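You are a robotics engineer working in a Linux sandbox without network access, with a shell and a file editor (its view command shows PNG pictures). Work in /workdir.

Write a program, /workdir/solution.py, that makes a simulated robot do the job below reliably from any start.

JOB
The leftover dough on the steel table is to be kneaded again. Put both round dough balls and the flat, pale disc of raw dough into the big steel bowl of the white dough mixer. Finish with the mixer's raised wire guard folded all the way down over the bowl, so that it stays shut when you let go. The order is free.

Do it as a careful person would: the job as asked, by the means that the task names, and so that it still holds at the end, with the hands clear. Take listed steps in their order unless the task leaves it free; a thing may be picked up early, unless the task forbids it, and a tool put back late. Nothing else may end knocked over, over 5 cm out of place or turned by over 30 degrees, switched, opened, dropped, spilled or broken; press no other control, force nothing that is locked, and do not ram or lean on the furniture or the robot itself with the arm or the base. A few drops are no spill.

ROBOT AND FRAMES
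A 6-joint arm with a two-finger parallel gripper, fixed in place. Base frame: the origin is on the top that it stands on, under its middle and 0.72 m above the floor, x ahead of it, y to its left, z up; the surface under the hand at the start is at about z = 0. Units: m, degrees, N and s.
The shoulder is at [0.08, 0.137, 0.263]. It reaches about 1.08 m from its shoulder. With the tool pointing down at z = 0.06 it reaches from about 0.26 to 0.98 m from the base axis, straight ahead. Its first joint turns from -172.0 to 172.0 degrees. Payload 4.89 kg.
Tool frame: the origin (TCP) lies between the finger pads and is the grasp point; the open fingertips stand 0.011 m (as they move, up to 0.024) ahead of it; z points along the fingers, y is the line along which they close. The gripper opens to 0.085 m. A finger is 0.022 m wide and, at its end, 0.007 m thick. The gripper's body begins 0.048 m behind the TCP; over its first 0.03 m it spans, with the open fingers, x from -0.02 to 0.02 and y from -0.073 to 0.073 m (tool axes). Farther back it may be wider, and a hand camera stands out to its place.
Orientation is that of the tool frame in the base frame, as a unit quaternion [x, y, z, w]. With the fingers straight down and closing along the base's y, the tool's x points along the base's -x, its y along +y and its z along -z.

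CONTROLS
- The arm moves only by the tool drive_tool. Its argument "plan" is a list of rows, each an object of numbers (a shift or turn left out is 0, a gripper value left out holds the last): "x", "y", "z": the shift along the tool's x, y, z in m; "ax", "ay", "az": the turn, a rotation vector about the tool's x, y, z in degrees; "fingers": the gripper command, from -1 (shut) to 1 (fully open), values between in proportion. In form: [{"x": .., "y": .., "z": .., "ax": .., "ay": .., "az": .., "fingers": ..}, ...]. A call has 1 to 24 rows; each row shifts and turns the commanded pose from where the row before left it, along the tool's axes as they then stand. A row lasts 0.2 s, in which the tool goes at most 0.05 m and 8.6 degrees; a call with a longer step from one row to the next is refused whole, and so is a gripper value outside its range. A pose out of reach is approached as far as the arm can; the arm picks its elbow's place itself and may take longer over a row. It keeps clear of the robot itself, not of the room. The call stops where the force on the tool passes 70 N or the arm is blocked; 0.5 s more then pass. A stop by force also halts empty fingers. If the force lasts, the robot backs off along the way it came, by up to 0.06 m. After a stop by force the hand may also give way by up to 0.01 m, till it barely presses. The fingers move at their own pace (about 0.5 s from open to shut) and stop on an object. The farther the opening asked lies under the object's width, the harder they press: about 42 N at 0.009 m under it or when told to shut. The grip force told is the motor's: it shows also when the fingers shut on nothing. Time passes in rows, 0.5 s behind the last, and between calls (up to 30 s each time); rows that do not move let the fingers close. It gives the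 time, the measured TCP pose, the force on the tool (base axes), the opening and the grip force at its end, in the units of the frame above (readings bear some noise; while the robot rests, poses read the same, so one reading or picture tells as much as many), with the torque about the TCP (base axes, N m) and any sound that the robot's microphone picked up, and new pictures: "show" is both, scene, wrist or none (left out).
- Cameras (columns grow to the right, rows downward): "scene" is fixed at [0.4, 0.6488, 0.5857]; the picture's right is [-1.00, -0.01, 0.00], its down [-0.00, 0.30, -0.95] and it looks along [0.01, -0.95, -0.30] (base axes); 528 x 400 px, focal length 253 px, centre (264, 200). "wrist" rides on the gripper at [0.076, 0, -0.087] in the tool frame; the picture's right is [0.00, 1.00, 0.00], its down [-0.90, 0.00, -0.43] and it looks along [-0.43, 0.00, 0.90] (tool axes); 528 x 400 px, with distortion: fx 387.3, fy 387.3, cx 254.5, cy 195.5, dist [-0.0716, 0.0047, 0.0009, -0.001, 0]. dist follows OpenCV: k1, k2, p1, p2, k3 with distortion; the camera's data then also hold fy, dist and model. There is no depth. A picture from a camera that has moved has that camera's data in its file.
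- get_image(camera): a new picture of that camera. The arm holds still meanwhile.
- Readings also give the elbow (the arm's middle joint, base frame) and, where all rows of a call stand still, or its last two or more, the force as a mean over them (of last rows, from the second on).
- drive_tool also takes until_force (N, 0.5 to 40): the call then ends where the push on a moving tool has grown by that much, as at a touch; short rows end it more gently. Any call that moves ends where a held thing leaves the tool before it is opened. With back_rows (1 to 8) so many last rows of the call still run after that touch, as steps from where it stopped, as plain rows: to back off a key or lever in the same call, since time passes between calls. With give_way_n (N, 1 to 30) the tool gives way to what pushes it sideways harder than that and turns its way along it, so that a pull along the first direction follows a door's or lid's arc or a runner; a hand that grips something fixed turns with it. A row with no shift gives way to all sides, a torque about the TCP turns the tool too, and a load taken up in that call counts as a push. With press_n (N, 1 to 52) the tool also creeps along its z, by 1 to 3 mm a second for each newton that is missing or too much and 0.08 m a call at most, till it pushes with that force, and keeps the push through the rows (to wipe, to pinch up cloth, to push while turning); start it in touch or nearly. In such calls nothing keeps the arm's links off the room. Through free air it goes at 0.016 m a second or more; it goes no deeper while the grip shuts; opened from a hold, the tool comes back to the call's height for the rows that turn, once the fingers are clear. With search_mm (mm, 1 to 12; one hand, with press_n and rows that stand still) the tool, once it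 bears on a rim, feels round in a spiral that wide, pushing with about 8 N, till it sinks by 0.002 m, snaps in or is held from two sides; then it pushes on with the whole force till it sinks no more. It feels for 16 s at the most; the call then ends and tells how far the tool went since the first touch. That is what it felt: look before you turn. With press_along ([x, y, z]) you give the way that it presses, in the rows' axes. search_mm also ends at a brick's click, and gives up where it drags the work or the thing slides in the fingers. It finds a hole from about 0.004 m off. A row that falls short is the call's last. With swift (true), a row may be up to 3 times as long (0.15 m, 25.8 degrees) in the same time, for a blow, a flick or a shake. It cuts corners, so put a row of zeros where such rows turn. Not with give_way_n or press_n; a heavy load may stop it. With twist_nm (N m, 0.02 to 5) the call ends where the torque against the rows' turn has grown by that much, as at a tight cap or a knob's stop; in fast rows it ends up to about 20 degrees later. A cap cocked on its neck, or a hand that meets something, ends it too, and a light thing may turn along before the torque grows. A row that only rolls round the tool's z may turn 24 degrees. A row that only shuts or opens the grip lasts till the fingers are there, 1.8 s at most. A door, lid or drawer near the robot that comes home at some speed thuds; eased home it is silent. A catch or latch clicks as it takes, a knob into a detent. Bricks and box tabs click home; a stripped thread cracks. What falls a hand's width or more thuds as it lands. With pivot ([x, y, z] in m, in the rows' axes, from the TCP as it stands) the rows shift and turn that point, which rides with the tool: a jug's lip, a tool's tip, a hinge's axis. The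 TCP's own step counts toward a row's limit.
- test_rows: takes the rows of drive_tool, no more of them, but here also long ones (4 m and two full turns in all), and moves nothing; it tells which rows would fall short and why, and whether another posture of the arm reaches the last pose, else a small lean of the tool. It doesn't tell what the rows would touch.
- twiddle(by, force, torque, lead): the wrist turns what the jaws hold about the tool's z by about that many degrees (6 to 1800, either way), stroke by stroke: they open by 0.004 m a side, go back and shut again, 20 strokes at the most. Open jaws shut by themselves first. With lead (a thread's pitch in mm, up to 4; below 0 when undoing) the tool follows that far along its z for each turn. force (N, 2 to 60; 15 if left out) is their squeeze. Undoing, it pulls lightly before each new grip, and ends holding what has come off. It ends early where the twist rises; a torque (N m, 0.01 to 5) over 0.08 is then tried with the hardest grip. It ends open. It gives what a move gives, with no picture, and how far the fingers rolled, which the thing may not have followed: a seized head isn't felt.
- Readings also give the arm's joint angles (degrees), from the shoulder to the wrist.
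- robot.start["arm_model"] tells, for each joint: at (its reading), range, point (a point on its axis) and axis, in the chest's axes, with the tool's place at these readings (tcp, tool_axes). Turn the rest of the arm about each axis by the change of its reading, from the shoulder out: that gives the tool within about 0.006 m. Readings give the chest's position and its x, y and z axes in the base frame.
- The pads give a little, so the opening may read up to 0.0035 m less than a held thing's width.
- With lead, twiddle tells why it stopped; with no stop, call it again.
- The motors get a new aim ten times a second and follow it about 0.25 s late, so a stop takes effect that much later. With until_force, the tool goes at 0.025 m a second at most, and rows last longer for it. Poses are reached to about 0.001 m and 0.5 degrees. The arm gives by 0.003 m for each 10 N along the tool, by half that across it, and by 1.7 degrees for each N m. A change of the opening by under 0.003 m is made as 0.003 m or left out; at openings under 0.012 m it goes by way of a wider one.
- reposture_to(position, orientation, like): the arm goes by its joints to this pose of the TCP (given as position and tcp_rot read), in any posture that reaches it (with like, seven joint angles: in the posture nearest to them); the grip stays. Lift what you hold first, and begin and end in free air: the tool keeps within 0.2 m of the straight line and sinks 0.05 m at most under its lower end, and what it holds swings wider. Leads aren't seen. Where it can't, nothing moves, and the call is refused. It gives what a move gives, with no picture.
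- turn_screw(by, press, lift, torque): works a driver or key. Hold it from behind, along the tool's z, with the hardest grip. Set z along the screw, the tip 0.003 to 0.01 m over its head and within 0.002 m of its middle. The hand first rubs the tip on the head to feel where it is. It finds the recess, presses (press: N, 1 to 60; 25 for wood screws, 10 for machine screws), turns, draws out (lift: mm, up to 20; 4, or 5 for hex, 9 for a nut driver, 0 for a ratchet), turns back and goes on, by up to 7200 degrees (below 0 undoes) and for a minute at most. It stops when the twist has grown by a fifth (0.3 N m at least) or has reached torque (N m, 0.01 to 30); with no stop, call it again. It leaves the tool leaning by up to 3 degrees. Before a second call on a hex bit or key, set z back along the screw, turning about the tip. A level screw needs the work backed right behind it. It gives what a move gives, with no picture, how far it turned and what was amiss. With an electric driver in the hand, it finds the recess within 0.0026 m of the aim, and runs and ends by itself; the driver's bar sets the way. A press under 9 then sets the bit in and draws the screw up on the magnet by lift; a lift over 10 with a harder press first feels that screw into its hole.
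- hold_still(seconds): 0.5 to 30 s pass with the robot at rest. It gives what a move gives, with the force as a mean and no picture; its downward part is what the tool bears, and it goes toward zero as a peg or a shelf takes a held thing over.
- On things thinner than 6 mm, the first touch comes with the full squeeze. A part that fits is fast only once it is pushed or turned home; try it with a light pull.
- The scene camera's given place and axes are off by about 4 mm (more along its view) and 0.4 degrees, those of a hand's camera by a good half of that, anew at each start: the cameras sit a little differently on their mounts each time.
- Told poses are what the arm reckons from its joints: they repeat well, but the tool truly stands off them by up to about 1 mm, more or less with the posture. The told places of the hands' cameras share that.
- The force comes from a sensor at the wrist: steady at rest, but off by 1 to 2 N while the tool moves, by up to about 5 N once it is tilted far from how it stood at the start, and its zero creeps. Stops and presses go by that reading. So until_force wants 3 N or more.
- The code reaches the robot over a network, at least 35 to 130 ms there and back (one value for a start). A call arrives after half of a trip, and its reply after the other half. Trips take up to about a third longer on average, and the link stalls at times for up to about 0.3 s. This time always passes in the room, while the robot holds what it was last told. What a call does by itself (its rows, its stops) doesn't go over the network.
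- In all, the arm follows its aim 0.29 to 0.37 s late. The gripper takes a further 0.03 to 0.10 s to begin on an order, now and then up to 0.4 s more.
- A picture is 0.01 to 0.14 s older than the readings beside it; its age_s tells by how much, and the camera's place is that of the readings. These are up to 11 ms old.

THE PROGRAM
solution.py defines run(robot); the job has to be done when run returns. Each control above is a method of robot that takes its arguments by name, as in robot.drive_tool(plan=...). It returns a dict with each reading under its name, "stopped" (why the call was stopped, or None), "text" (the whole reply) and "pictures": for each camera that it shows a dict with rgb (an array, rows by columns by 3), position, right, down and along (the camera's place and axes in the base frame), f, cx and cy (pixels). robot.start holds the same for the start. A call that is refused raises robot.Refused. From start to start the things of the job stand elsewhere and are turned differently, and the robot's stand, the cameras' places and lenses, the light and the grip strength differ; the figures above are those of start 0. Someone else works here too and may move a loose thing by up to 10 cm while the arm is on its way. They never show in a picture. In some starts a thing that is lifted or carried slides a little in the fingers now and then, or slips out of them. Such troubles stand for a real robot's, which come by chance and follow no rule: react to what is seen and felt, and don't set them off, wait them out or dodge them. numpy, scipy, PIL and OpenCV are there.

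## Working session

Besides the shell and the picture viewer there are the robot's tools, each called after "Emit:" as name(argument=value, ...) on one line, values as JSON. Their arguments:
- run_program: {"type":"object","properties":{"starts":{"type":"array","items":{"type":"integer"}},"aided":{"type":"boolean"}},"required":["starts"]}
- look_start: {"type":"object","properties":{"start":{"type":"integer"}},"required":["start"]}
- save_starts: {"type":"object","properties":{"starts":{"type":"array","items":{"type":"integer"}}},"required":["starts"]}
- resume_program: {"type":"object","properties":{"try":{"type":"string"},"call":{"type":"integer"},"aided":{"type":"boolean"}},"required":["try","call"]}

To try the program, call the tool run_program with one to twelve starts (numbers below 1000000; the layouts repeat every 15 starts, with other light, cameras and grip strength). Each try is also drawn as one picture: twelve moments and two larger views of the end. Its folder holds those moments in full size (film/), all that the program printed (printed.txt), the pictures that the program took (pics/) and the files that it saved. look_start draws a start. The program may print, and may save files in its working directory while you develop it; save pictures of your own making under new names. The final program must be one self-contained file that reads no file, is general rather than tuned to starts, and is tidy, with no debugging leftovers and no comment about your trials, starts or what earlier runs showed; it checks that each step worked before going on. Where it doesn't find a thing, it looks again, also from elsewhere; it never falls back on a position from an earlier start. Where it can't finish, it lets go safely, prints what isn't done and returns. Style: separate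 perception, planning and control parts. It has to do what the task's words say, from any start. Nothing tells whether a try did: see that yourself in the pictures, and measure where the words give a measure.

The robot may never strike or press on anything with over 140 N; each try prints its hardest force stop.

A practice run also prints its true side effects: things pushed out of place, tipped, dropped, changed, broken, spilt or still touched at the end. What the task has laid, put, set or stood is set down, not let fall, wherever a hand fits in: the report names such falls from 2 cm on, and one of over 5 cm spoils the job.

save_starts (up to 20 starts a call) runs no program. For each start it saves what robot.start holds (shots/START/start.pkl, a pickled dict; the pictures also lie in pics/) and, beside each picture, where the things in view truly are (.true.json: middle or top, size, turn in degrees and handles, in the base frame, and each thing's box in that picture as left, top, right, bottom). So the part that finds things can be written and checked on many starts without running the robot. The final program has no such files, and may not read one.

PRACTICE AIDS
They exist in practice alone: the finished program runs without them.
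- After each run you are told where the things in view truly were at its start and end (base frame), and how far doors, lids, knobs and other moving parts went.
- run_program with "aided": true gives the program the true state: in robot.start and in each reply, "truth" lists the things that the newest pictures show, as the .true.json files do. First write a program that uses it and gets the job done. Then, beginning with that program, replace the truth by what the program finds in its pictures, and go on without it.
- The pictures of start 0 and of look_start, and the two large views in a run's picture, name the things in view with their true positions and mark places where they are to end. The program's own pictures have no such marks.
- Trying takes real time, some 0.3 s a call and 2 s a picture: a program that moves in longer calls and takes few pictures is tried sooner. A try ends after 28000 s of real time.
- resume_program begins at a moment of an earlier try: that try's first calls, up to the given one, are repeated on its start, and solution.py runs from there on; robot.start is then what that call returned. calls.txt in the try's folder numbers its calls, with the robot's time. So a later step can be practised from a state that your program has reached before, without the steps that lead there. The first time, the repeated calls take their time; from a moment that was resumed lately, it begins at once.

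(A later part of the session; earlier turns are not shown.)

```bash
cd /workdir && cat src/a_head.py src/c_dough.py src/z_debug.py h_drop.py; ls runs/028_start207/pics | head -80
```

```text
"""Put two dough balls and a dough disc into the mixer's bowl, then fold the mixer's guard down.

Lengths are in metres, angles in degrees and forces in newtons. Places are in the base frame,
where the table is z = 0, unless they are said to be in the mixer's frame (see Mixer).
"""
from contextlib import suppress
from dataclasses import dataclass

import cv2
import numpy as np
from scipy import ndimage, optimize
from scipy.spatial import cKDTree
from scipy.spatial.transform import Rotation

# Shape of the mixer, in its own frame.
BOWL_FLOOR = 0.036
BOWL_RIM = 0.195
BOWL_RADIUS = 0.18
HINGE = np.array([0.0, -0.018, 0.409])
BAND = np.array([0.0225, 0.203, -0.1995])   # from the hinge to the shut guard's band, between two wires
GUARD_RAISED = 134.5     # the guard's angle when it is raised; it is shut at 0

# Shape of the robot.
FULL_OPENING = 0.085
FIRST_JOINT = np.array([0.06, 0.0, 0.0])
WRIST = np.array([0.0, 0.0, -0.242])        # in the tool frame
FOREARM_OFFSET = 0.127                      # the forearm runs this far to the right of the wrist
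HAND = np.array([                           # balls (x, y, z, radius) that cover the open hand
    [0, -0.046, 0.002, 0.012], [0, 0.046, 0.002, 0.012], [0, -0.053, -0.05, 0.022], [0, 0.053, -0.05, 0.022],
    [0, 0, -0.09, 0.045], [0, 0, -0.14, 0.045], [0, 0, -0.19, 0.048], [*WRIST, 0.06], [0, 0, -0.28, 0.058],
    [-0.033, 0, -0.10, 0.024], [0.077, 0, -0.10, 0.024]])

UP = np.array([0.0, 0.0, 1.0])


def heading(angle):
    """The level unit vector that points along a heading."""
    return np.array([np.cos(np.radians(angle)), np.sin(np.radians(angle)), 0.0])


def bearing(vector):
    """The heading of a vector."""
    return float(np.degrees(np.arctan2(vector[1], vector[0])))


def wrapped(angle, period=360.0):
    return (angle + period / 2) % period - period / 2


def turn(axis, angle):
    return Rotation.from_euler(axis, angle, degrees=True).as_matrix()


CELL = 0.001             # size of a cell in a plan view
DOUGH_TINT = 0.08        # dough is at least this much yellower than the steel around it
BALL_AREA = 45e-4        # a ball covers no more of the table than this, even when it is squeezed
DISC_AREA = 85e-4        # the same for the disc


@dataclass
class Piece:
    """A piece of dough: the points of its footprint, and the radius of the widest circle in it."""
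    points: np.ndarray
    radius: float

    @property
    def centre(self):
        return self.points.mean(axis=0)

    @property
    def area(self):
        return len(self.points) * CELL ** 2

    @property
    def large(self):
        return self.area > BALL_AREA

    @property
    def flat(self):
        return self.radius > 0.034

    def span(self, direction):
        """Where the piece begins and ends along a line through its centre, measured from there."""
        offsets = self.points - self.centre
        along = offsets[np.abs(offsets @ np.cross(UP, direction)) < 0.006] @ direction
        return (along.min(), along.max()) if len(along) else (0.0, 0.0)


def dough_tint(view):
    """For each pixel, how much it has of the dough's pale yellow, against the picture's own grey."""
    rgb = cv2.GaussianBlur(view.rgb.astype(np.float32), (0, 0), 1.2)
    red, green, blue = np.log(rgb + 8).transpose(2, 0, 1)
    brightness = rgb.mean(axis=2)
    lit = (brightness > 20) & (brightness < 240)
    yellowness, redness = (part - np.median(part[lit]) for part in ((red + green) / 2 - blue, red - green))
    return np.where((np.abs(redness) < 0.15) & (yellowness < 0.6), yellowness * np.sqrt(brightness / 100), 0)


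def roughness(view):
    """For each pixel, how fast the brightness changes there."""
    grey = cv2.GaussianBlur(np.log(view.rgb.mean(axis=2, dtype=np.float32) + 30), (0, 0), 1.2)
    return np.hypot(cv2.Sobel(grey, -1, 1, 0), cv2.Sobel(grey, -1, 0, 1)) / 8


def plan_view(view, image, centre, reach, height):
    """An image of the view, redrawn on a level square about a centre; also gives the square's corner."""
    corner = np.array([centre[0] - reach, centre[1] - reach, height])
    lens = np.diag([*view.focal, 1.0])
    lens[:2, 2] = view.middle
    warp = lens @ view.axes @ np.column_stack([[CELL, 0, 0], [0, CELL, 0], corner - view.eye])
    size = (round(2 * reach / CELL),) * 2
    return cv2.warpPerspective(image, warp, size, flags=cv2.INTER_LINEAR | cv2.WARP_INVERSE_MAP), corner


def dough_patches(tint):
    """The dough-coloured patches of a plan view that are not crumbs, each as (window, mask in it, crispness).
    A patch ends where its colour has faded by half; stains and reflections fade slowly, so they are not crisp."""
    disk = cv2.getStructuringElement(cv2.MORPH_ELLIPSE, (11, 11))
    labels, _ = ndimage.label(cv2.morphologyEx((tint > DOUGH_TINT).astype(np.uint8), cv2.MORPH_OPEN, disk))
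    for label, box in enumerate(ndimage.find_objects(labels), 1):
        window = tuple(slice(max(side.start - 12, 0), side.stop + 12) for side in box)
        patch = labels[window] == label
        share = tint[window] / np.percentile(tint[window][patch], 70)
        fringe = ndimage.binary_dilation(patch, iterations=10) & (share > 0.35)
        patch = ndimage.binary_fill_holes(patch & (share > 0.55))
        if patch.sum() * CELL ** 2 > 7e-4:
            yield window, patch, np.sum(patch & (share > 0.65)) / fringe.sum()


def lobes(patch):
    """A patch cut at its necks into parts that are each as thick as a ball."""
    cores, count = ndimage.label(ndimage.distance_transform_edt(patch) > 0.0195 / CELL)
    if count < 2:
        return [patch]
    nearest = cores[tuple(ndimage.distance_transform_edt(cores == 0, return_distances=False, return_indices=True))]
    return [patch & (nearest == core) for core in range(1, count + 1)]


def find_dough(view, mixer, centre, reach, largest):
    """The pieces, round or squeezed, that lie on the table within reach of a centre.
    A patch of more than the largest area may be several pieces that touch."""
    height = 0.012
    tint, corner = plan_view(view, dough_tint(view), centre, reach + 0.05, height)
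    rough, _ = plan_view(view, roughness(view), centre, reach + 0.05, height)
    pieces = []
    for window, patch, crispness in dough_patches(tint):
        if crispness < 0.72 or np.percentile(rough[window][patch], 25) > 0.028:
            continue
        for part in lobes(patch) if patch.sum() * CELL ** 2 > largest else [patch]:
            rows, columns = np.nonzero(part)
            points = corner + CELL * np.column_stack([columns + window[1].start, rows + window[0].start, 0 * rows])
            piece = Piece(points, ndimage.distance_transform_edt(part).max() * CELL)
            if not piece.flat:      # the outline of a thick piece lies higher
                piece.points = view.eye + (points - view.eye) * (0.025 - view.eye[2]) / (height - view.eye[2])
            pieces.append(piece)
    return [piece for piece in pieces
            if piece.radius > 0.01 and 12e-4 < piece.area < 110e-4 and np.linalg.norm(piece.centre - centre) < reach
            and np.linalg.norm(mixer.to_local(piece.centre)[:2]) > BOWL_RADIUS + 0.02]


def dough_in_bowl(view, mixer):
    """The points of the bowl's floor that dough covers, in the mixer's frame."""
    tint, corner = plan_view(view, dough_tint(view), mixer.to_base([0, 0, 0]), BOWL_RADIUS, BOWL_FLOOR + 0.02)
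    covered = np.zeros(tint.shape, bool)
    for window, patch, _ in dough_patches(tint):
        covered[window] |= patch
    rows, columns = np.nonzero(covered)
    points = mixer.to_local(corner + CELL * np.column_stack([columns, rows, 0 * rows]))
    return points[np.hypot(points[:, 0], points[:, 1]) < BOWL_RADIUS - 0.01]


def values_at(view, image, points):
    pixels = view.project(points)
    return ndimage.map_coordinates(image, [pixels[..., 1], pixels[..., 0]], order=1)


def shows_dough(view, points):
    """Whether the view shows dough at most of these points."""
    return np.mean(values_at(view, dough_tint(view), points) > 0.75 * DOUGH_TINT) > 0.8


def clutter_map(view, piece):
    """For each pixel, from 0 to 1, how much it shows of things other than the bare table and a piece."""
    own = np.zeros(view.rgb.shape[:2], np.uint8)
    cv2.fillConvexPoly(own, cv2.convexHull(view.project(piece.points).astype(np.int32)), 1)
    busy = (roughness(view) > 0.04) | (dough_tint(view) > DOUGH_TINT)
    return (busy & (cv2.dilate(own, np.ones((15, 15), np.uint8)) == 0)).astype(np.float32)




_log = []
def DEBUG(arm, stop):
    s = arm.state
    _log.append(f"t{s['t']} p{s['position']} F{s['contact_force']} w{s['width']} g{s['grip_force']} q{s['joint angles']} {stop or ''} " + ' '.join(x for x in s['text'].split('\n') if 'heard' in x or 'out of reach' in x))
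    open('log.txt', 'w').write('\n'.join(_log) + '\n')
def NOTE(*a):
    _log.append('# ' + ' '.join(str(x) for x in a).replace('np.float64', '').replace('array', ''))
    open('log.txt', 'w').write('\n'.join(_log) + '\n')
np.set_printoptions(precision=4, suppress=True)


# ---- test harness: lets go of each piece once on the way
import os, time
_rng = np.random.default_rng()
_orig = DoughMover.bring_to_bowl
_dropped = []
def _bring(self, grasp, half_length):
    key = self.moved
    if _dropped.count(key) < DROPS:
        _dropped.append(key)
        yaw, placing = plan_placings(grasp, half_length, self.in_bowl, self.mixer)[0]
        route = carry_route(grasp, yaw, placing, self.mixer)
        gate = route[-1]
        local = self.mixer.to_local(gate.position)
        local[1] = _rng.uniform(*V_RANGE)
        route[-1] = Pose(self.mixer.to_base(local), gate.rotation)
        self.carry(route, step=0.035)
        NOTE("DROP at", local)
        print("DROP at", local.round(3))
        self.arm.set_opening(FULL_OPENING)
        raise Slip("test drop")
    return _orig(self, grasp, half_length)
DoughMover.bring_to_bowl = _bring
DROPS = 1
V_RANGE = (0.205, 0.25)
000_scene.json
000_scene.png
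000_wrist.json
000_wrist.png
003_wrist.json
003_wrist.png
007_wrist.json
007_wrist.png
010_wrist.json
010_wrist.png
014_wrist.json
014_wrist.png
017_wrist.json
017_wrist.png
021_wrist.json
021_wrist.png
027_wrist.json
027_wrist.png
030_wrist.json
030_wrist.png
042_wrist.json
042_wrist.png
045_wrist.json
045_wrist.png
048_wrist.json
048_wrist.png
052_wrist.json
052_wrist.png
055_wrist.json
055_wrist.png
061_wrist.json
061_wrist.png
065_wrist.json
065_wrist.png
071_wrist.json
071_wrist.png
075_wrist.json
075_wrist.png
085_wrist.json
085_wrist.png
088_wrist.json
088_wrist.png
091_wrist.json
091_wrist.png
095_wrist.json
095_wrist.png
099_wrist.json
099_wrist.png
109_wrist.json
109_wrist.png
112_wrist.json
112_wrist.png
116_wrist.json
116_wrist.png
119_wrist.json
119_wrist.png
124_wrist.json
124_wrist.png
127_wrist.json
127_wrist.png
130_wrist.json
130_wrist.png
133_wrist.json
133_wrist.png
138_wrist.json
138_wrist.png
141_wrist.json
141_wrist.png
145_wrist.json
145_wrist.png
148_wrist.json
148_wrist.png
151_wrist.json
151_wrist.png
164_wrist.json
164_wrist.png
167_wrist.json
167_wrist.png
171_wrist.json
171_wrist.png
```

```bash
cd /workdir && cat src/b_mixer.py src/d_plan.py; cat t10.py mont.py; cat runs/028_start207/calls.txt | head -70
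```

```text
# ======================================================================== perception

class View:
    """A picture, freed of lens distortion, with the geometry of its camera."""

    def __init__(self, picture):
        self.eye = np.array(picture["position"], float)
        self.axes = np.array([picture["right"], picture["down"], picture["along"]], float)
        self.focal = np.array([picture["f"], picture.get("fy", picture["f"])], float)
        self.middle = np.array([picture["cx"], picture["cy"]], float)
        self.rgb = np.ascontiguousarray(picture["rgb"], np.uint8)
        if picture.get("dist") is not None:
            lens = np.diag([*self.focal, 1.0])
            lens[:2, 2] = self.middle
            self.rgb = cv2.undistort(self.rgb, lens, np.array(picture["dist"], float))
        self._edges = {}

    def project(self, points):
        """The pixels at which points are seen."""
        local = (np.asarray(points, float) - self.eye) @ self.axes.T
        return local[..., :2] / np.maximum(local[..., 2:], 1e-3) * self.focal + self.middle

    def rays(self, pixels):
        """Unit lines of sight through pixels."""
        flat = (np.asarray(pixels, float) - self.middle) / self.focal
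        rays = flat @ self.axes[:2] + self.axes[2]
        return rays / np.linalg.norm(rays, axis=-1, keepdims=True)

    def on_level(self, pixels, height):
        """Where the lines of sight through pixels meet a level plane."""
        rays = self.rays(pixels)
        return self.eye + rays * (height - self.eye[2]) / np.minimum(rays[..., 2:], -1e-3)

    def edge_match(self, pixels, normals, blur):
        """For each pixel: near 1 on an edge with the given normal, below 0 on a crossing one."""
        if blur not in self._edges:
            grey = cv2.GaussianBlur(np.log(self.rgb.mean(axis=2, dtype=np.float32) + 15), (0, 0), 0.8)
            gx, gy = cv2.Sobel(grey, -1, 1, 0) / 8, cv2.Sobel(grey, -1, 0, 1) / 8
            doubled = np.array([gx * gx - gy * gy, 2 * gx * gy]) / (gx * gx + gy * gy + 0.03 ** 2)
            self._edges[blur] = [cv2.GaussianBlur(part, (0, 0), blur) for part in doubled]
        cos, sin = (ndimage.map_coordinates(part, [pixels[..., 1], pixels[..., 0]], order=1)
                    for part in self._edges[blur])
        nx, ny = normals[..., 0], normals[..., 1]
        return cos * (nx * nx - ny * ny) + sin * 2 * nx * ny


@dataclass
class Mixer:
    """The mixer's frame: the origin lies on the table under the bowl's middle, the first axis
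    runs along the guard's hinge, the second out of the mixer's front, the third up."""
    x: float
    y: float
    facing: float

    @property
    def axes(self):
        return np.array([heading(self.facing - 90), heading(self.facing), UP])

    def to_base(self, points):
        return np.asarray(points, float) @ self.axes + [self.x, self.y, 0.0]

    def to_local(self, points):
        return (np.asarray(points, float) - [self.x, self.y, 0.0]) @ self.axes.T


def arc(radius, height, half_angle, count):
    angles = np.radians(np.linspace(-half_angle, half_angle, count))
    return np.column_stack([radius * np.sin(angles), radius * np.cos(angles), np.full(count, height)])


def body_outline(count):
    """Curves along the sharp edges of the mixer's fixed parts: rim, foot ring, hinge and side walls."""
    curves = [arc(0.198, 0.194, 110, 2 * count), arc(0.2005, 0.015, 65, count), arc(0.179, 0.0265, 55, count),
              np.linspace([-0.19, -0.0135, 0.4105], [0.19, -0.0135, 0.4105], count)]
    return curves + [np.linspace([side, -0.0295, 0.22], [side, -0.0295, 0.38], count // 2) for side in (-0.214, 0.214)]


def guard_outline(angle, count, wires=True):
    """Curves along the guard's band and wires when it stands open by an angle."""
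    curves = [arc(0.210, -0.2055, 85, count) - [0, 0.0055, 0], arc(0.2075, -0.1935, 85, count) - [0, 0.004, 0]]
    if wires:
        for foot in arc(0.2005, -0.200, 77.1, 13):
            curves.append(np.linspace([1.02 * foot[0], 0.002, 0.0], foot, count // 3 + 2)[1:-1])
    return [curve @ turn("x", angle).T + HINGE for curve in curves]


def outline_score(view, outline, poses, blur):
    """How well an outline lies on the view's edges, for each of the mixer's poses (x, y, facing)."""
    points = np.vstack(outline)
    ahead = points + 0.01 * np.vstack([np.gradient(curve, axis=0) for curve in outline])
    poses = np.atleast_2d(poses)
    axes = Rotation.from_euler("z", poses[:, 2:] - 90, degrees=True).as_matrix().transpose(0, 2, 1)
    origins = poses[:, None, :] * [1, 1, 0]
    pixels = view.project(points @ axes + origins)
    along = view.project(ahead @ axes + origins) - pixels
    normals = along[..., ::-1] * [-1, 1] / (np.linalg.norm(along, axis=-1, keepdims=True) + 1e-9)
    return view.edge_match(pixels, normals, blur).mean(axis=1)


def fit_mixer(views, outline, poses, stages):
    """The best of some poses, refined in stages of (blur, step); gives the mixer and its score."""
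    def score(some, blur):
        return np.mean([outline_score(view, outline, some, blur) for view in views], axis=0)

    def refined(pose):
        for blur, step in stages:
            simplex = pose + np.vstack([np.zeros(3), np.diag([step, step, 250 * step])])
            result = optimize.minimize(lambda trial: -score(trial, blur)[0], pose, method="Nelder-Mead",
                                       options={"initial_simplex": simplex, "maxfev": 70})
            pose = result.x
        return Mixer(*pose), -result.fun

    scores = np.concatenate([score(some, stages[0][0]) for some in np.array_split(poses, len(poses) // 2000 + 1)])
    seeds = []
    for pose in poses[np.argsort(-scores)[:300]]:
        if len(seeds) < 6 and all(np.linalg.norm((pose - seed) / [1, 1, 250]) > 5 * stages[0][1] for seed in seeds):
            seeds.append(pose)
    return max(map(refined, seeds), key=lambda fit: fit[1])


def grid(*ranges):
    return np.stack(np.meshgrid(*ranges), axis=-1).reshape(-1, len(ranges))


def search_mixer(view):
    """Look for the mixer anywhere within the arm's reach, with its front roughly toward the robot."""
    span = np.arange(-1.0, 1.0, 0.02)
    poses = grid(span, span, np.arange(-48, 49, 12))
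    poses[:, 2] += np.degrees(np.arctan2(-poses[:, 1], -poses[:, 0]))
    distance = np.hypot(poses[:, 0], poses[:, 1])
    poses = poses[(distance > 0.45) & (distance < 1.0)]
    outline = body_outline(14) + guard_outline(GUARD_RAISED, 14, wires=False)
    return fit_mixer([view], outline, poses, [(2.0, 0.01), (0.8, 0.004)])


def measure_mixer(views, rough, guard_angle=GUARD_RAISED):
    """Place the mixer exactly from near views."""
    span = np.arange(-0.06, 0.061, 0.008)
    poses = grid(rough.x + span, rough.y + span, rough.facing + np.arange(-15, 16, 2.5))
    outline = body_outline(20) + guard_outline(guard_angle, 20)
    return fit_mixer(views, outline, poses, [(3.0, 0.004), (1.5, 0.002), (0.6, 0.001)])


def measure_guard(views, mixer):
    """The angle by which the guard stands open, and the score of that fit."""
    pose = [mixer.x, mixer.y, mixer.facing]

    def best(angles, blur):
        return max((np.mean([outline_score(view, guard_outline(angle, 30), pose, blur) for view in views]), angle)
                   for angle in angles)

    _, rough = best(np.arange(-2, GUARD_RAISED + 2, 1.0), 1.5)
    score, angle = best(rough + np.arange(-1.5, 1.51, 0.1), 0.6)
    return angle, score


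# ======================================================================== planning

CARRY_HEIGHT = 0.27      # of the TCP, with room for a piece to hang over the bowl's rim
WIDEST_PINCH = 0.083     # anything wider is first notched on one side
PINCH_OPENING = 0.022    # dough gives way, so the fingers must sink in this far to carry it for long
LEAST_OPENING = 0.013    # on their way to a much narrower opening, the jaws would first open
CAGE_OPENING = 0.03      # the guard's band lies loosely between the fingers


@dataclass
class Pose:
    """A pose of the tool, and the opening that the fingers take on the way there."""
    position: np.ndarray
    rotation: np.ndarray
    opening: float = None

    def back(self, distance):
        """The pose drawn back along the fingers."""
        return Pose(self.position - distance * self.rotation[:, 2], self.rotation)

    def back_to(self, height):
        """The pose drawn back along the fingers till the TCP is at a height."""
        return self.back((self.position[2] - height) / self.rotation[2, 2])

    def raised(self, distance):
        return Pose(self.position + distance * UP, self.rotation)

    def opened(self, opening):
        return Pose(self.position, self.rotation, opening)

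    def to_base(self, points):
        return np.asarray(points, float) @ self.rotation.T + self.position


def hand_down(yaw, lean=0.0, toward=None):
    """Fingers down and the camera on the side of yaw; the hand's top leans that way, or toward a heading."""
    upright = np.column_stack([heading(yaw), heading(yaw - 90), -UP])
    axis = heading((yaw if toward is None else toward) + 90)
    return Rotation.from_rotvec(np.radians(lean) * axis).as_matrix() @ upright


def finger_reach(opening):
    """How far the fingertips stand ahead of the TCP; they swing forward as they close."""
    return np.sqrt(0.057 ** 2 - (opening / 2 - 0.006) ** 2) - 0.0325


def in_front(mixer, place, lean=0.0, yaw=0.0):
    """A pose given in the mixer's frame, with the camera on the side away from the mixer."""
    return Pose(mixer.to_base(place), hand_down(mixer.facing + yaw, lean))


def swung(pose, angle):
    """The pose that turning only the arm's first joint leads to."""
    return Pose(turn("z", angle) @ (pose.position - FIRST_JOINT) + FIRST_JOINT, turn("z", angle) @ pose.rotation)


def routes_to(start, goal):
    """Ways to a goal: straight, or after a swing that takes the elbow away from the robot's own body."""
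    yield [goal]
    for angle in (25, -25, 45, -45):
        yield [swung(start, angle / 2), swung(start, angle), goal]


def mixer_clearance(mixer, positions, rotation):
    """For each TCP position, the least gap between the mixer and the open hand with its wrist."""
    positions = np.atleast_2d(positions)
    wrists = positions + rotation @ WRIST
    out = wrists - FIRST_JOINT
    angles = np.arctan2(out[:, 1], out[:, 0]) - np.arcsin(FOREARM_OFFSET / np.hypot(out[:, 0], out[:, 1]).clip(0.2))
    ahead = np.column_stack([np.cos(angles), np.sin(angles), 0 * angles])
    housing = [wrists - 0.10 * ahead + side * np.cross(ahead, UP) for side in (0, 0.065, FOREARM_OFFSET)]
    centres = np.concatenate([positions[:, None] + HAND[:, :3] @ rotation.T, np.stack(housing, axis=1)], axis=1)
    u, v, z = np.moveaxis(mixer.to_local(centres), -1, 0)
    wall = np.hypot(np.maximum(np.abs(np.hypot(u, v) - BOWL_RADIUS - 0.01) - 0.01, 0), np.maximum(z - BOWL_RIM, 0))
    spiral = np.hypot(u, v + 0.09) - 0.072
    head = np.linalg.norm(np.maximum([v + 0.005, 0.39 - z, np.abs(u) - 0.23], 0), axis=0)
    along = np.clip(0.714 * (v - HINGE[1]) + 0.70 * (z - HINGE[2]), 0, 0.2)
    guard = np.linalg.norm([np.abs(u) - 0.205, v - HINGE[1] - 0.714 * along, z - HINGE[2] - 0.70 * along], axis=0)
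    radii = np.r_[HAND[:, 3], 0.06, 0.06, 0.065]
    return (np.min([wall, spiral, head, guard - 0.01], axis=0) - radii).min(axis=1)


def way_clearance(mixer, positions, rotation):
    """The same, over the whole way along the fingers from the carrying height down to each position."""
    return np.min([mixer_clearance(mixer, positions - back * rotation[:, 2], rotation)
                   for back in np.arange(0, CARRY_HEIGHT - np.min(positions[..., 2]) + 0.02, 0.03)], axis=0)


@dataclass
class Grasp:
    """A pinch across a piece, with the fingertips just over the table on either side of its middle."""
    middle: np.ndarray
    width: float
    yaw: float
    lean: float

    @classmethod
    def across(cls, piece, yaw, lean):
        line = heading(yaw - 90)
        low, high = piece.span(line)
        tips = (0.0015 if piece.large else 0.004) + 0.011 * np.sin(np.radians(lean))
        return cls((piece.centre + line * (low + high) / 2) * [1, 1, 0] + tips * UP, high - low, yaw, lean)

    def pose(self, opening=FULL_OPENING):
        return Pose(self.middle, hand_down(self.yaw, self.lean)).back(finger_reach(opening)).opened(opening)

    @property
    def closed(self):
        """The pose at the end of the squeeze."""
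        return self.pose(np.clip(0.5 * self.width, LEAST_OPENING, PINCH_OPENING))

    def squeeze(self):
        count = int(np.ceil((FULL_OPENING - self.closed.opening) / 0.005))
        return [self.pose(opening) for opening in np.linspace(FULL_OPENING, self.closed.opening, count + 1)[1:]]

    def notch(self, side):
        """One finger stays on top of a wide piece and pins it, while the other pushes its edge in."""
        rotation = hand_down(self.yaw, self.lean) @ turn("x", 6 * side)
        inward = -side * heading(self.yaw - 90)
        edge = self.middle - inward * (self.width / 2 + 0.005) + 0.0005 * UP
        return [Pose(edge + inward * (FULL_OPENING - opening)
                     - rotation @ [0, side * opening / 2, finger_reach(opening)], rotation, opening)
                for opening in np.linspace(FULL_OPENING, 0.046, 8)]


def plan_grasps(piece, view, mixer, present_yaw):
    """Grasps of a piece, best first: narrow, clear of other things, and with the hand kept toward
    the open space in front of the mixer."""
    clutter = clutter_map(view, piece)
    ranked = []
    for yaw in mixer.facing + np.arange(-135, 136, 15):
        for lean in (0, 12, 24):
            grasp = Grasp.across(piece, yaw, lean)
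            pose = grasp.pose()
            gap = way_clearance(mixer, pose.position, pose.rotation)[0]
            aside = np.max(np.abs(mixer.to_local(pose.to_base(HAND[:, :3]))[:, 0]) + HAND[:, 3])
            landing = grid(np.linspace(-0.014, 0.014, 8), np.linspace(0.036, 0.058, 8))
            landing = np.vstack([landing, -landing]) + [0, 1] * np.sign(np.r_[landing, -landing]) * piece.flat * 0.012
            landing = grasp.middle + landing @ [heading(yaw), heading(yaw - 90)] + 0.01 * UP
            cost = (grasp.width + 0.3 * values_at(view, clutter, landing).mean() + 3 * max(0.025 - gap, 0)
                    + 11 * max(aside - 0.17, 0) ** 2 + 0.0002 * abs(yaw - present_yaw) + 0.002 * lean)
            if gap > 0.004 and grasp.width > LEAST_OPENING + 0.008:
                ranked.append((cost, grasp))
    return [grasp for _, grasp in sorted(ranked, key=lambda entry: entry[0])]


def plan_placings(grasp, half_length, taken, mixer):
    """Ways (yaw, pose) to set a held piece on the bowl's floor, best first: the open hand keeps clear
    of the mixer, and the piece and the fingers keep clear of the points that are taken."""
    height = BOWL_FLOOR + grasp.closed.position[2] + 0.002
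    spots = grid(np.arange(-0.10, 0.101, 0.01), np.arange(0.03, 0.121, 0.01), [height])
    spots = mixer.to_base(spots[np.hypot(spots[:, 0], spots[:, 1]) < 0.135 - 0.5 * half_length])
    others = cKDTree(mixer.to_base(np.vstack([taken[::7], [0, -1, 0]]))[:, :2])
    footprint = np.array([[-half_length, 0, 0.027], [half_length, 0, 0.027], [0, -0.046, 0.012], [0, 0.046, 0.012]])
    ranked = []
    for yaw in mixer.facing + np.arange(-120, 121, 15):
        covered = spots[:, None] + footprint[:, :2] @ [heading(yaw), heading(yaw - 90)]
        room = (others.query(covered[..., :2])[0] - footprint[:, 2]).min(axis=1)
        for lean in (0, 5, 10):
            rotation = hand_down(yaw, lean, toward=mixer.facing)
            gap = way_clearance(mixer, spots, rotation)
            cost = (3 * np.maximum(0.02 - gap, 0) + np.maximum(0.012 - room, 0)
                    + 0.00005 * abs(yaw - grasp.yaw) + 0.0005 * lean + 1.0 * (gap < 0.006))
            best = cost.argmin()
            if gap[best] >= 0.006:
                ranked.append((cost[best], yaw, Pose(spots[best], rotation).raised(0.0003 * lean)))
    return [(yaw, pose) for _, yaw, pose in sorted(ranked, key=lambda entry: entry[0])]


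def carry_route(grasp, yaw, placing, mixer):
    """Up from the table, and round to the placing's yaw in front of the bowl."""
    lifted = grasp.closed.back_to(CARRY_HEIGHT)
    entry = placing.back_to(CARRY_HEIGHT)
    gate = Pose(mixer.to_base([0.5 * mixer.to_local(entry.position)[0], 0.25, CARRY_HEIGHT]), entry.rotation)
    halfway = Pose((lifted.position + gate.position) / 2, hand_down((grasp.yaw + yaw) / 2))
    return [lifted, halfway, gate]


def rest_of(route, position):
    """The poses of a route that lie ahead of a position on it."""
    points = np.array([pose.position for pose in route])
    distances = np.linalg.norm(points - position, axis=1)
    detours = distances[:-1] + distances[1:] - np.linalg.norm(np.diff(points, axis=0), axis=1)
    return route[detours.argmin() + 1:]


def cage_pose(mixer, angle):
    """The pose at which the guard's band lies between the fingers when the guard is open by an angle.
    Near the end the band is held nearer the tips, and higher, to keep the lower finger off the rim."""
    rotation = hand_down(mixer.facing + 90, 74 - 34 * angle / GUARD_RAISED, toward=mixer.facing)
    ending = np.clip(1 - angle / 20, 0, 1)
    band = Pose(mixer.to_base(HINGE + turn("x", angle) @ BAND), rotation)
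    return band.back(0.004 * ending).raised(0.008 * ending)


import sys, numpy as np
from cam import load
import solution as S
for f in sys.argv[1:]:
    v = S.View(load(f)); centre = np.array([0.24, -0.48, 0])
    tint, corner = S.plan_view(v, S.dough_tint(v), centre, 0.2, 0.012)
    rough, _ = S.plan_view(v, S.roughness(v), centre, 0.2, 0.012)
    for w, patch, crisp in S.dough_patches(tint):
        r, c = np.nonzero(patch)
        pt = corner + 0.001 * np.array([c.mean() + w[1].start, r.mean() + w[0].start, 0])
        print(f[-13:], pt.round(3), patch.sum() / 100, S.ndimage.distance_transform_edt(patch).max().round(1), round(crisp, 2), np.percentile(rough[w][patch], 25).round(3))
    import cv2
    cv2.imwrite('v/tint_' + f[-13:], np.clip(tint * 1000, 0, 255).astype(np.uint8))
import sys,glob,cv2,numpy as np,os
def mont(files,out,cols=3,s=1.0):
    ims=[]
    for f in files:
        m=cv2.imread(f)
        if m.shape[:2]!=(400,528): m=cv2.resize(m,(528,400),interpolation=cv2.INTER_AREA)
        if s!=1: m=cv2.resize(m,None,fx=s,fy=s,interpolation=cv2.INTER_AREA if s<1 else cv2.INTER_CUBIC)
        cv2.putText(m,os.path.basename(f)[:-4],(3,14),0,0.45,(0,255,255),1);ims.append(m)
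    while len(ims)%cols: ims.append(ims[0]*0)
    cv2.imwrite(out,np.vstack([np.hstack(ims[i:i+cols]) for i in range(0,len(ims),cols)]))
if __name__=='__main__':
    mont(sys.argv[4:],sys.argv[1],int(sys.argv[2]),float(sys.argv[3]))
1 1.2 s test_rows
2 4.3 s drive_tool
3 4.3 s get_image
4 5.0 s test_rows
5 6.8 s drive_tool
6 6.9 s get_image
7 8.1 s test_rows
8 10.2 s drive_tool
9 10.2 s get_image
10 10.4 s test_rows
11 12.1 s drive_tool
12 12.2 s get_image
13 12.4 s test_rows
14 14.7 s drive_tool
15 14.7 s get_image
16 15.9 s drive_tool
17 19.2 s drive_tool
18 19.2 s get_image
19 21.3 s drive_tool
20 22.4 s drive_tool
21 23.6 s drive_tool
22 24.7 s drive_tool
23 24.8 s get_image
24 26.1 s drive_tool
25 29.1 s drive_tool
26 29.2 s get_image
27 33.9 s drive_tool
28 35.4 s drive_tool
29 36.5 s drive_tool
30 40.1 s drive_tool
31 41.3 s drive_tool
32 42.2 s drive_tool
33 43.1 s drive_tool
34 45.3 s drive_tool
35 45.4 s get_image
36 45.5 s test_rows
37 47.5 s drive_tool
38 47.6 s get_image
39 47.8 s test_rows
40 49.7 s drive_tool
41 49.8 s get_image
42 50.0 s test_rows
43 52.2 s drive_tool
44 52.3 s get_image
45 53.6 s drive_tool
46 56.9 s drive_tool
47 56.9 s get_image
48 59.0 s drive_tool
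49 60.1 s drive_tool
50 61.3 s drive_tool
51 62.8 s drive_tool
52 62.8 s get_image
53 64.1 s drive_tool
54 67.2 s drive_tool
55 67.2 s get_image
56 69.3 s drive_tool
57 70.4 s drive_tool
58 71.7 s drive_tool
59 72.9 s drive_tool
60 73.0 s get_image
61 74.3 s drive_tool
62 77.3 s drive_tool
63 77.4 s get_image
64 81.1 s drive_tool
65 82.6 s drive_tool
66 88.2 s drive_tool
67 89.5 s drive_tool
68 92.0 s drive_tool
69 93.6 s drive_tool
70 93.7 s get_image
```

```bash
cd /workdir && P=runs/028_start207/pics; python3 mont.py v/a.png 3 1 $P/042_wrist.png $P/085_wrist.png $P/109_wrist.png $P/116_wrist.png $P/119_wrist.png $P/124_wrist.png; cat cam.py
```

```text
import numpy as np, cv2, json
np.set_printoptions(precision=4,suppress=True,linewidth=150)
def load(f):
    d=json.load(open(f[:-4]+'.json'));d={k:(np.array(v) if isinstance(v,list) else v) for k,v in d.items()}
    d['rgb']=cv2.imread(f)[:,:,::-1].copy();return d
def K(p): return np.array([[p['f'],0,p['cx']],[0,p.get('fy',p['f']),p['cy']],[0,0,1.]])
def D(p): return np.array(p.get('dist',np.zeros(5)),float)
def A(p): return np.array([p['right'],p['down'],p['along']])
def rays(p,uv):
    n=cv2.undistortPoints(np.array(uv,float).reshape(-1,1,2),K(p),D(p)).reshape(-1,2)
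    return np.c_[n,np.ones(len(n))]@A(p)
def onz(p,uv,z,ax=2):
    r=rays(p,uv);return p['position']+r*((z-p['position'][ax])/r[:,ax])[:,None]
def proj(p,X):
    c=(np.array(X,float).reshape(-1,3)-p['position'])@A(p).T
    return cv2.projectPoints(c,np.zeros(3),np.zeros(3),K(p),D(p))[0].reshape(-1,2)
def tri(obs):
    M=np.zeros((3,3));b=np.zeros(3)
    for p,uv in obs:
        r=rays(p,[uv])[0];r/=np.linalg.norm(r);Q=np.eye(3)-np.outer(r,r);M+=Q;b+=Q@p['position']
    return np.linalg.solve(M,b)
def circ(c,r,z,n=90):
    a=np.linspace(0,2*np.pi,n);return np.c_[c[0]+r*np.cos(a),c[1]+r*np.sin(a),np.full(n,z)]
def draw(p,curves,s=2):
    m=cv2.resize(p['rgb'][:,:,::-1],None,fx=s,fy=s,interpolation=cv2.INTER_CUBIC)
    cols=[(0,0,255),(0,255,0),(255,0,0),(0,255,255),(255,0,255),(255,255,0)]
    for i,c in enumerate(curves):
        c=np.array(c,float).reshape(-1,3);d=(c-p['position'])@A(p).T
        c=c[(d[:,2]>0.02)&(np.hypot(d[:,0],d[:,1])<1.3*d[:,2])]
        if not len(c): continue
        for u in proj(p,c): cv2.circle(m,tuple(np.round((u+0.5)*s-0.5).astype(int).tolist()),1,cols[i%6],-1)
    return m
```

View /workdir/v/a.png

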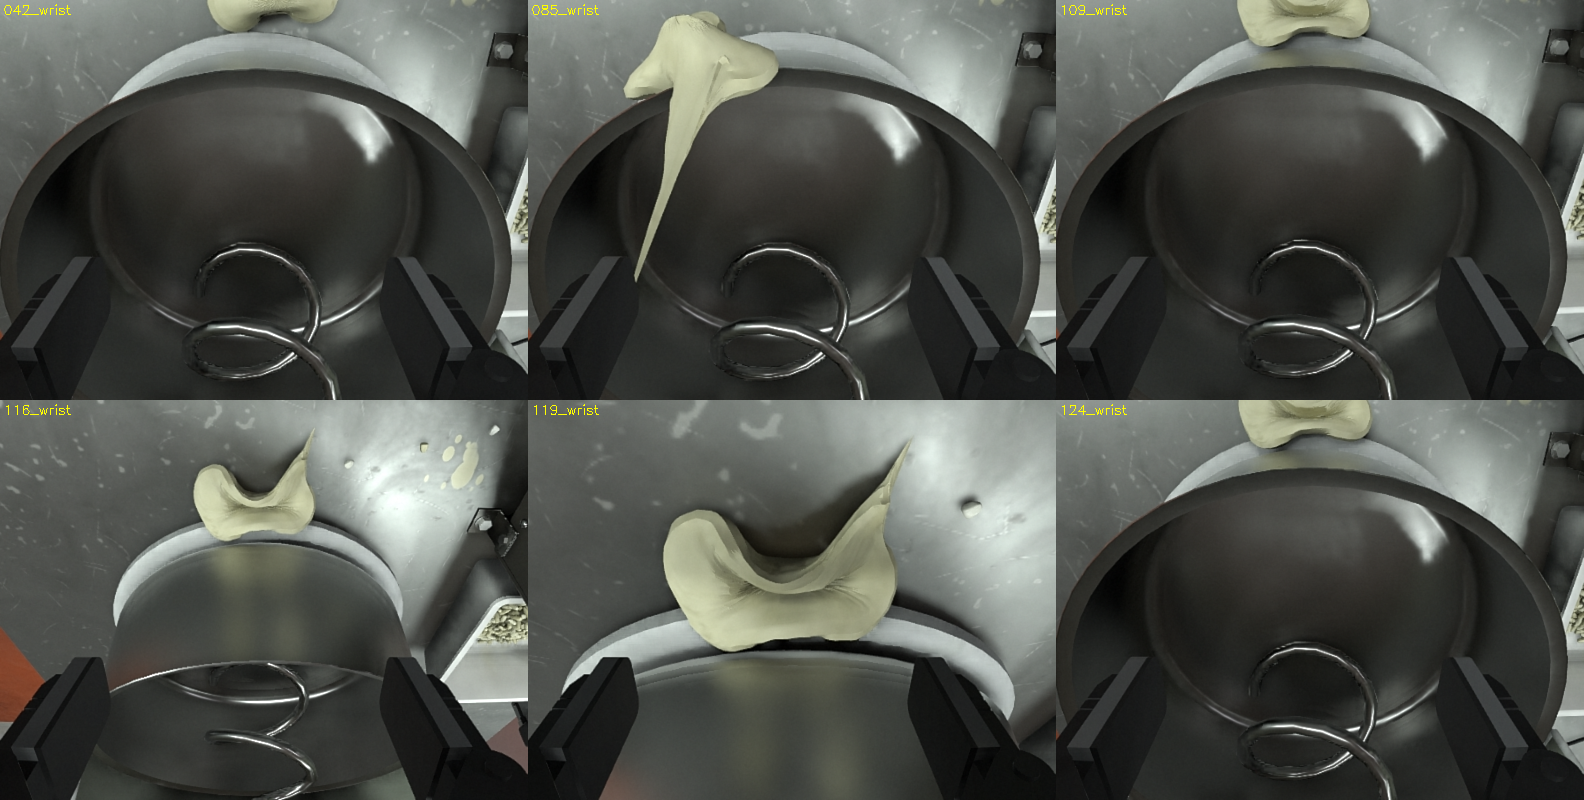

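```bash
cd /workdir && P=runs/028_start207/pics; python3 t10.py $P/112_wrist.png $P/116_wrist.png $P/119_wrist.png $P/133_wrist.png; echo; cat runs/028_start209/printed.txt; grep -n -E "^#" runs/028_start209/log.txt | cut -c1-200 | head -90
```

```text
112_wrist.png [ 0.229 -0.631  0.012] 75.26 37.0 0.78 0.004
112_wrist.png [ 0.227 -0.544  0.012] 76.09 30.0 0.87 0.011
112_wrist.png [ 0.321 -0.406  0.012] 25.86 27.5 0.86 0.011
116_wrist.png [ 0.23  -0.642  0.012] 71.41 37.0 0.76 0.006
116_wrist.png [ 0.229 -0.548  0.012] 87.81 32.8 0.9 0.008
119_wrist.png [ 0.229 -0.656  0.012] 48.49 47.0 0.84 0.005
119_wrist.png [ 0.231 -0.556  0.012] 125.95 45.4 0.88 0.005
133_wrist.png [ 0.229 -0.656  0.012] 47.57 46.0 0.83 0.005
133_wrist.png [ 0.231 -0.556  0.012] 125.73 45.5 0.89 0.005

DROP at [0.01  0.221 0.27 ]
Dough: test drop
DROP at [-0.045  0.248  0.27 ]
Dough: test drop
DROP at [0.045 0.233 0.27 ]
Dough: test drop
Dough: the piece does not stay in place
Dough: the piece is out of reach
Dough: the piece is out of reach
Dough: the piece is out of reach
Dough: the piece is out of reach
Dough: the piece does not stay in place
Dough: the piece does not stay in place
Dough: the piece is out of reach
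Dough: the piece is out of reach
Dough: the piece is out of reach
Not done: 1 of the 3 pieces of dough did not get into the bowl.
2:# mixer Mixer(x=(0.2425429144022614), y=(-0.7079743597903211), facing=(88.3064173640587)) 0.39705566476630116
4:# mixer Mixer(x=(0.2429025840251464), y=(-0.707513429043426), facing=(89.16728409796659)) 0.3908485125180561
6:# spot [(([ 0.328, -0.351,  0.025]), (0.027), 25), (([ 0.174, -0.318,  0.012]), (0.048), 76), (([ 0.362, -0.192,  0.025]), (0.026), 24)]
8:# spot [(([ 0.172, -0.32 ,  0.012]), (0.047), 75)]
10:# spot [(([ 0.172, -0.318,  0.012]), (0.046), 72)]
11:# Grasp(middle=([ 0.171 , -0.3181,  0.0015]), width=(0.09509169877479759), yaw=(89.16728409796659), lean=0)
18:# spot [(([ 0.16 , -0.318,  0.012]), (0.038), 69)]
19:# Grasp(middle=([ 0.156 , -0.3182,  0.0015]), width=(0.07610823851403348), yaw=(89.16728409796659), lean=0)
25:# DROP at [0.01   0.2208 0.27  ]
30:# bowl 0.0 0.0
32:# spot [(([ 0.306, -0.433,  0.025]), (0.031), 66), (([ 0.328, -0.351,  0.025]), (0.027), 26), (([ 0.362, -0.192,  0.025]), (0.027), 24)]
34:# spot [(([ 0.31 , -0.44 ,  0.025]), (0.03), 60), (([ 0.328, -0.357,  0.025]), (0.027), 25)]
36:# spot [(([ 0.315, -0.439,  0.025]), (0.033), 66), (([ 0.328, -0.355,  0.025]), (0.029), 29)]
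37:# Grasp(middle=([ 0.3166, -0.4421,  0.0038]), width=(0.06157138210739521), yaw=(29.167284097966586), lean=12)
43:# place -0.8327159020334136 [0.02   0.08   0.0655] [ 0.  0. -1.]
51:# bowl 0.0 61.1
53:# spot [(([ 0.327, -0.35 ,  0.025]), (0.027), 25), (([ 0.362, -0.191,  0.025]), (0.026), 24)]
55:# spot [(([ 0.329, -0.352,  0.025]), (0.027), 25)]
57:# spot [(([ 0.329, -0.352,  0.025]), (0.028), 29)]
58:# Grasp(middle=([ 0.3278, -0.3519,  0.004 ]), width=(0.0522101286542552), yaw=(89.16728409796659), lean=0)
64:# DROP at [-0.045   0.2479  0.27  ]
69:# bowl 61.1 60.53999999999999
71:# spot [(([ 0.199, -0.476,  0.025]), (0.029), 35), (([ 0.362, -0.191,  0.025]), (0.026), 24)]
73:# spot [(([ 0.198, -0.478,  0.025]), (0.032), 38)]
75:# spot [(([ 0.199, -0.488,  0.012]), (0.035), 43)]
76:# Grasp(middle=([ 0.1991, -0.4877,  0.0085]), width=(0.07056326008578855), yaw=(104.16728409796659), lean=24)
81:# place -15.832715902033414 [-0.09    0.03    0.0717] [-0.0025 -0.1736 -0.9848]
89:# bowl 60.53999999999999 98.90999999999998
91:# spot [(([ 0.362, -0.191,  0.025]), (0.026), 24)]
93:# spot [(([ 0.363, -0.191,  0.025]), (0.028), 26)]
95:# spot [(([ 0.362, -0.19 ,  0.025]), (0.029), 28)]
96:# Grasp(middle=([ 0.3624, -0.1897,  0.004 ]), width=(0.05402421619100475), yaw=(89.16728409796659), lean=0)
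102:# DROP at [0.045  0.2331 0.27  ]
107:# bowl 98.90999999999998 99.36999999999999
109:# spot [(([ 0.295, -0.49 ,  0.025]), (0.031), 35)]
111:# spot [(([ 0.297, -0.495,  0.025]), (0.034), 40)]
113:# spot [(([ 0.291, -0.512,  0.012]), (0.037), 53)]
115:# spot [(([ 0.297, -0.495,  0.025]), (0.034), 41)]
117:# spot [(([ 0.297, -0.494,  0.025]), (0.034), 40)]
119:# spot [(([ 0.291, -0.511,  0.012]), (0.037), 53)]
121:# spot [(([ 0.297, -0.494,  0.025]), (0.034), 41)]
123:# spot [(([ 0.297, -0.494,  0.025]), (0.033), 40)]
125:# spot [(([ 0.292, -0.512,  0.012]), (0.037), 53)]
127:# spot [(([ 0.297, -0.494,  0.025]), (0.034), 41)]
129:# spot [(([ 0.297, -0.494,  0.025]), (0.034), 40)]
131:# spot [(([ 0.292, -0.512,  0.012]), (0.037), 53)]
133:# spot [(([ 0.296, -0.494,  0.025]), (0.034), 41)]
136:# bowl 99.36999999999999 98.38999999999999
138:# spot [(([ 0.295, -0.49 ,  0.025]), (0.031), 35)]
140:# spot [(([ 0.297, -0.495,  0.025]), (0.034), 40)]
142:# spot [(([ 0.292, -0.511,  0.012]), (0.037), 52)]
144:# spot [(([ 0.297, -0.495,  0.025]), (0.034), 41)]
146:# spot [(([ 0.297, -0.494,  0.025]), (0.033), 40)]
148:# spot [(([ 0.291, -0.511,  0.012]), (0.037), 53)]
150:# spot [(([ 0.294, -0.504,  0.012]), (0.034), 41)]
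154:# bowl 98.38999999999999 99.22
156:# spot [(([ 0.295, -0.49 ,  0.025]), (0.031), 35)]
158:# spot [(([ 0.297, -0.495,  0.025]), (0.034), 40)]
160:# spot [(([ 0.292, -0.511,  0.012]), (0.037), 52)]
162:# spot [(([ 0.296, -0.494,  0.025]), (0.034), 41)]
164:# spot [(([ 0.297, -0.494,  0.025]), (0.034), 40)]
166:# spot [(([ 0.291, -0.512,  0.012]), (0.037), 53)]
168:# spot [(([ 0.297, -0.494,  0.025]), (0.034), 41)]
170:# spot [(([ 0.297, -0.494,  0.025]), (0.034), 40)]
172:# spot [(([ 0.291, -0.512,  0.012]), (0.037), 53)]
174:# spot [(([ 0.297, -0.494,  0.025]), (0.034), 41)]
176:# spot [(([ 0.297, -0.494,  0.025]), (0.034), 40)]
178:# spot [(([ 0.292, -0.512,  0.012]), (0.037), 53)]
180:# spot [(([ 0.294, -0.503,  0.012]), (0.034), 41)]
184:# bowl 99.22 99.16999999999999
186:# spot [(([ 0.295, -0.49 ,  0.025]), (0.031), 35)]
188:# spot [(([ 0.296, -0.495,  0.025]), (0.034), 40)]
190:# spot [(([ 0.292, -0.511,  0.012]), (0.037), 52)]
192:# spot [(([ 0.294, -0.504,  0.012]), (0.034), 41)]
196:# bowl 99.16999999999999 98.94999999999999
198:# spot [(([ 0.294, -0.49 ,  0.025]), (0.031), 35)]
200:# spot [(([ 0.297, -0.495,  0.025]), (0.034), 40)]
202:# spot [(([ 0.292, -0.511,  0.012]), (0.037), 53)]
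204:# spot [(([ 0.294, -0.504,  0.012]), (0.034), 41)]
207:# bowl 98.94999999999999 98.85
209:# spot [(([ 0.295, -0.49 ,  0.025]), (0.031), 35)]
211:# spot [(([ 0.297, -0.495,  0.025]), (0.034), 40)]
213:# spot [(([ 0.291, -0.511,  0.012]), (0.037), 52)]
215:# spot [(([ 0.297, -0.494,  0.025]), (0.034), 41)]
217:# spot [(([ 0.297, -0.494,  0.025]), (0.034), 40)]
219:# spot [(([ 0.291, -0.511,  0.012]), (0.037), 53)]
221:# spot [(([ 0.297, -0.494,  0.025]), (0.034), 41)]
223:# spot [(([ 0.297, -0.494,  0.025]), (0.034), 40)]
225:# spot [(([ 0.291, -0.511,  0.012]), (0.037), 52)]
227:# spot [(([ 0.296, -0.494,  0.025]), (0.034), 41)]
```

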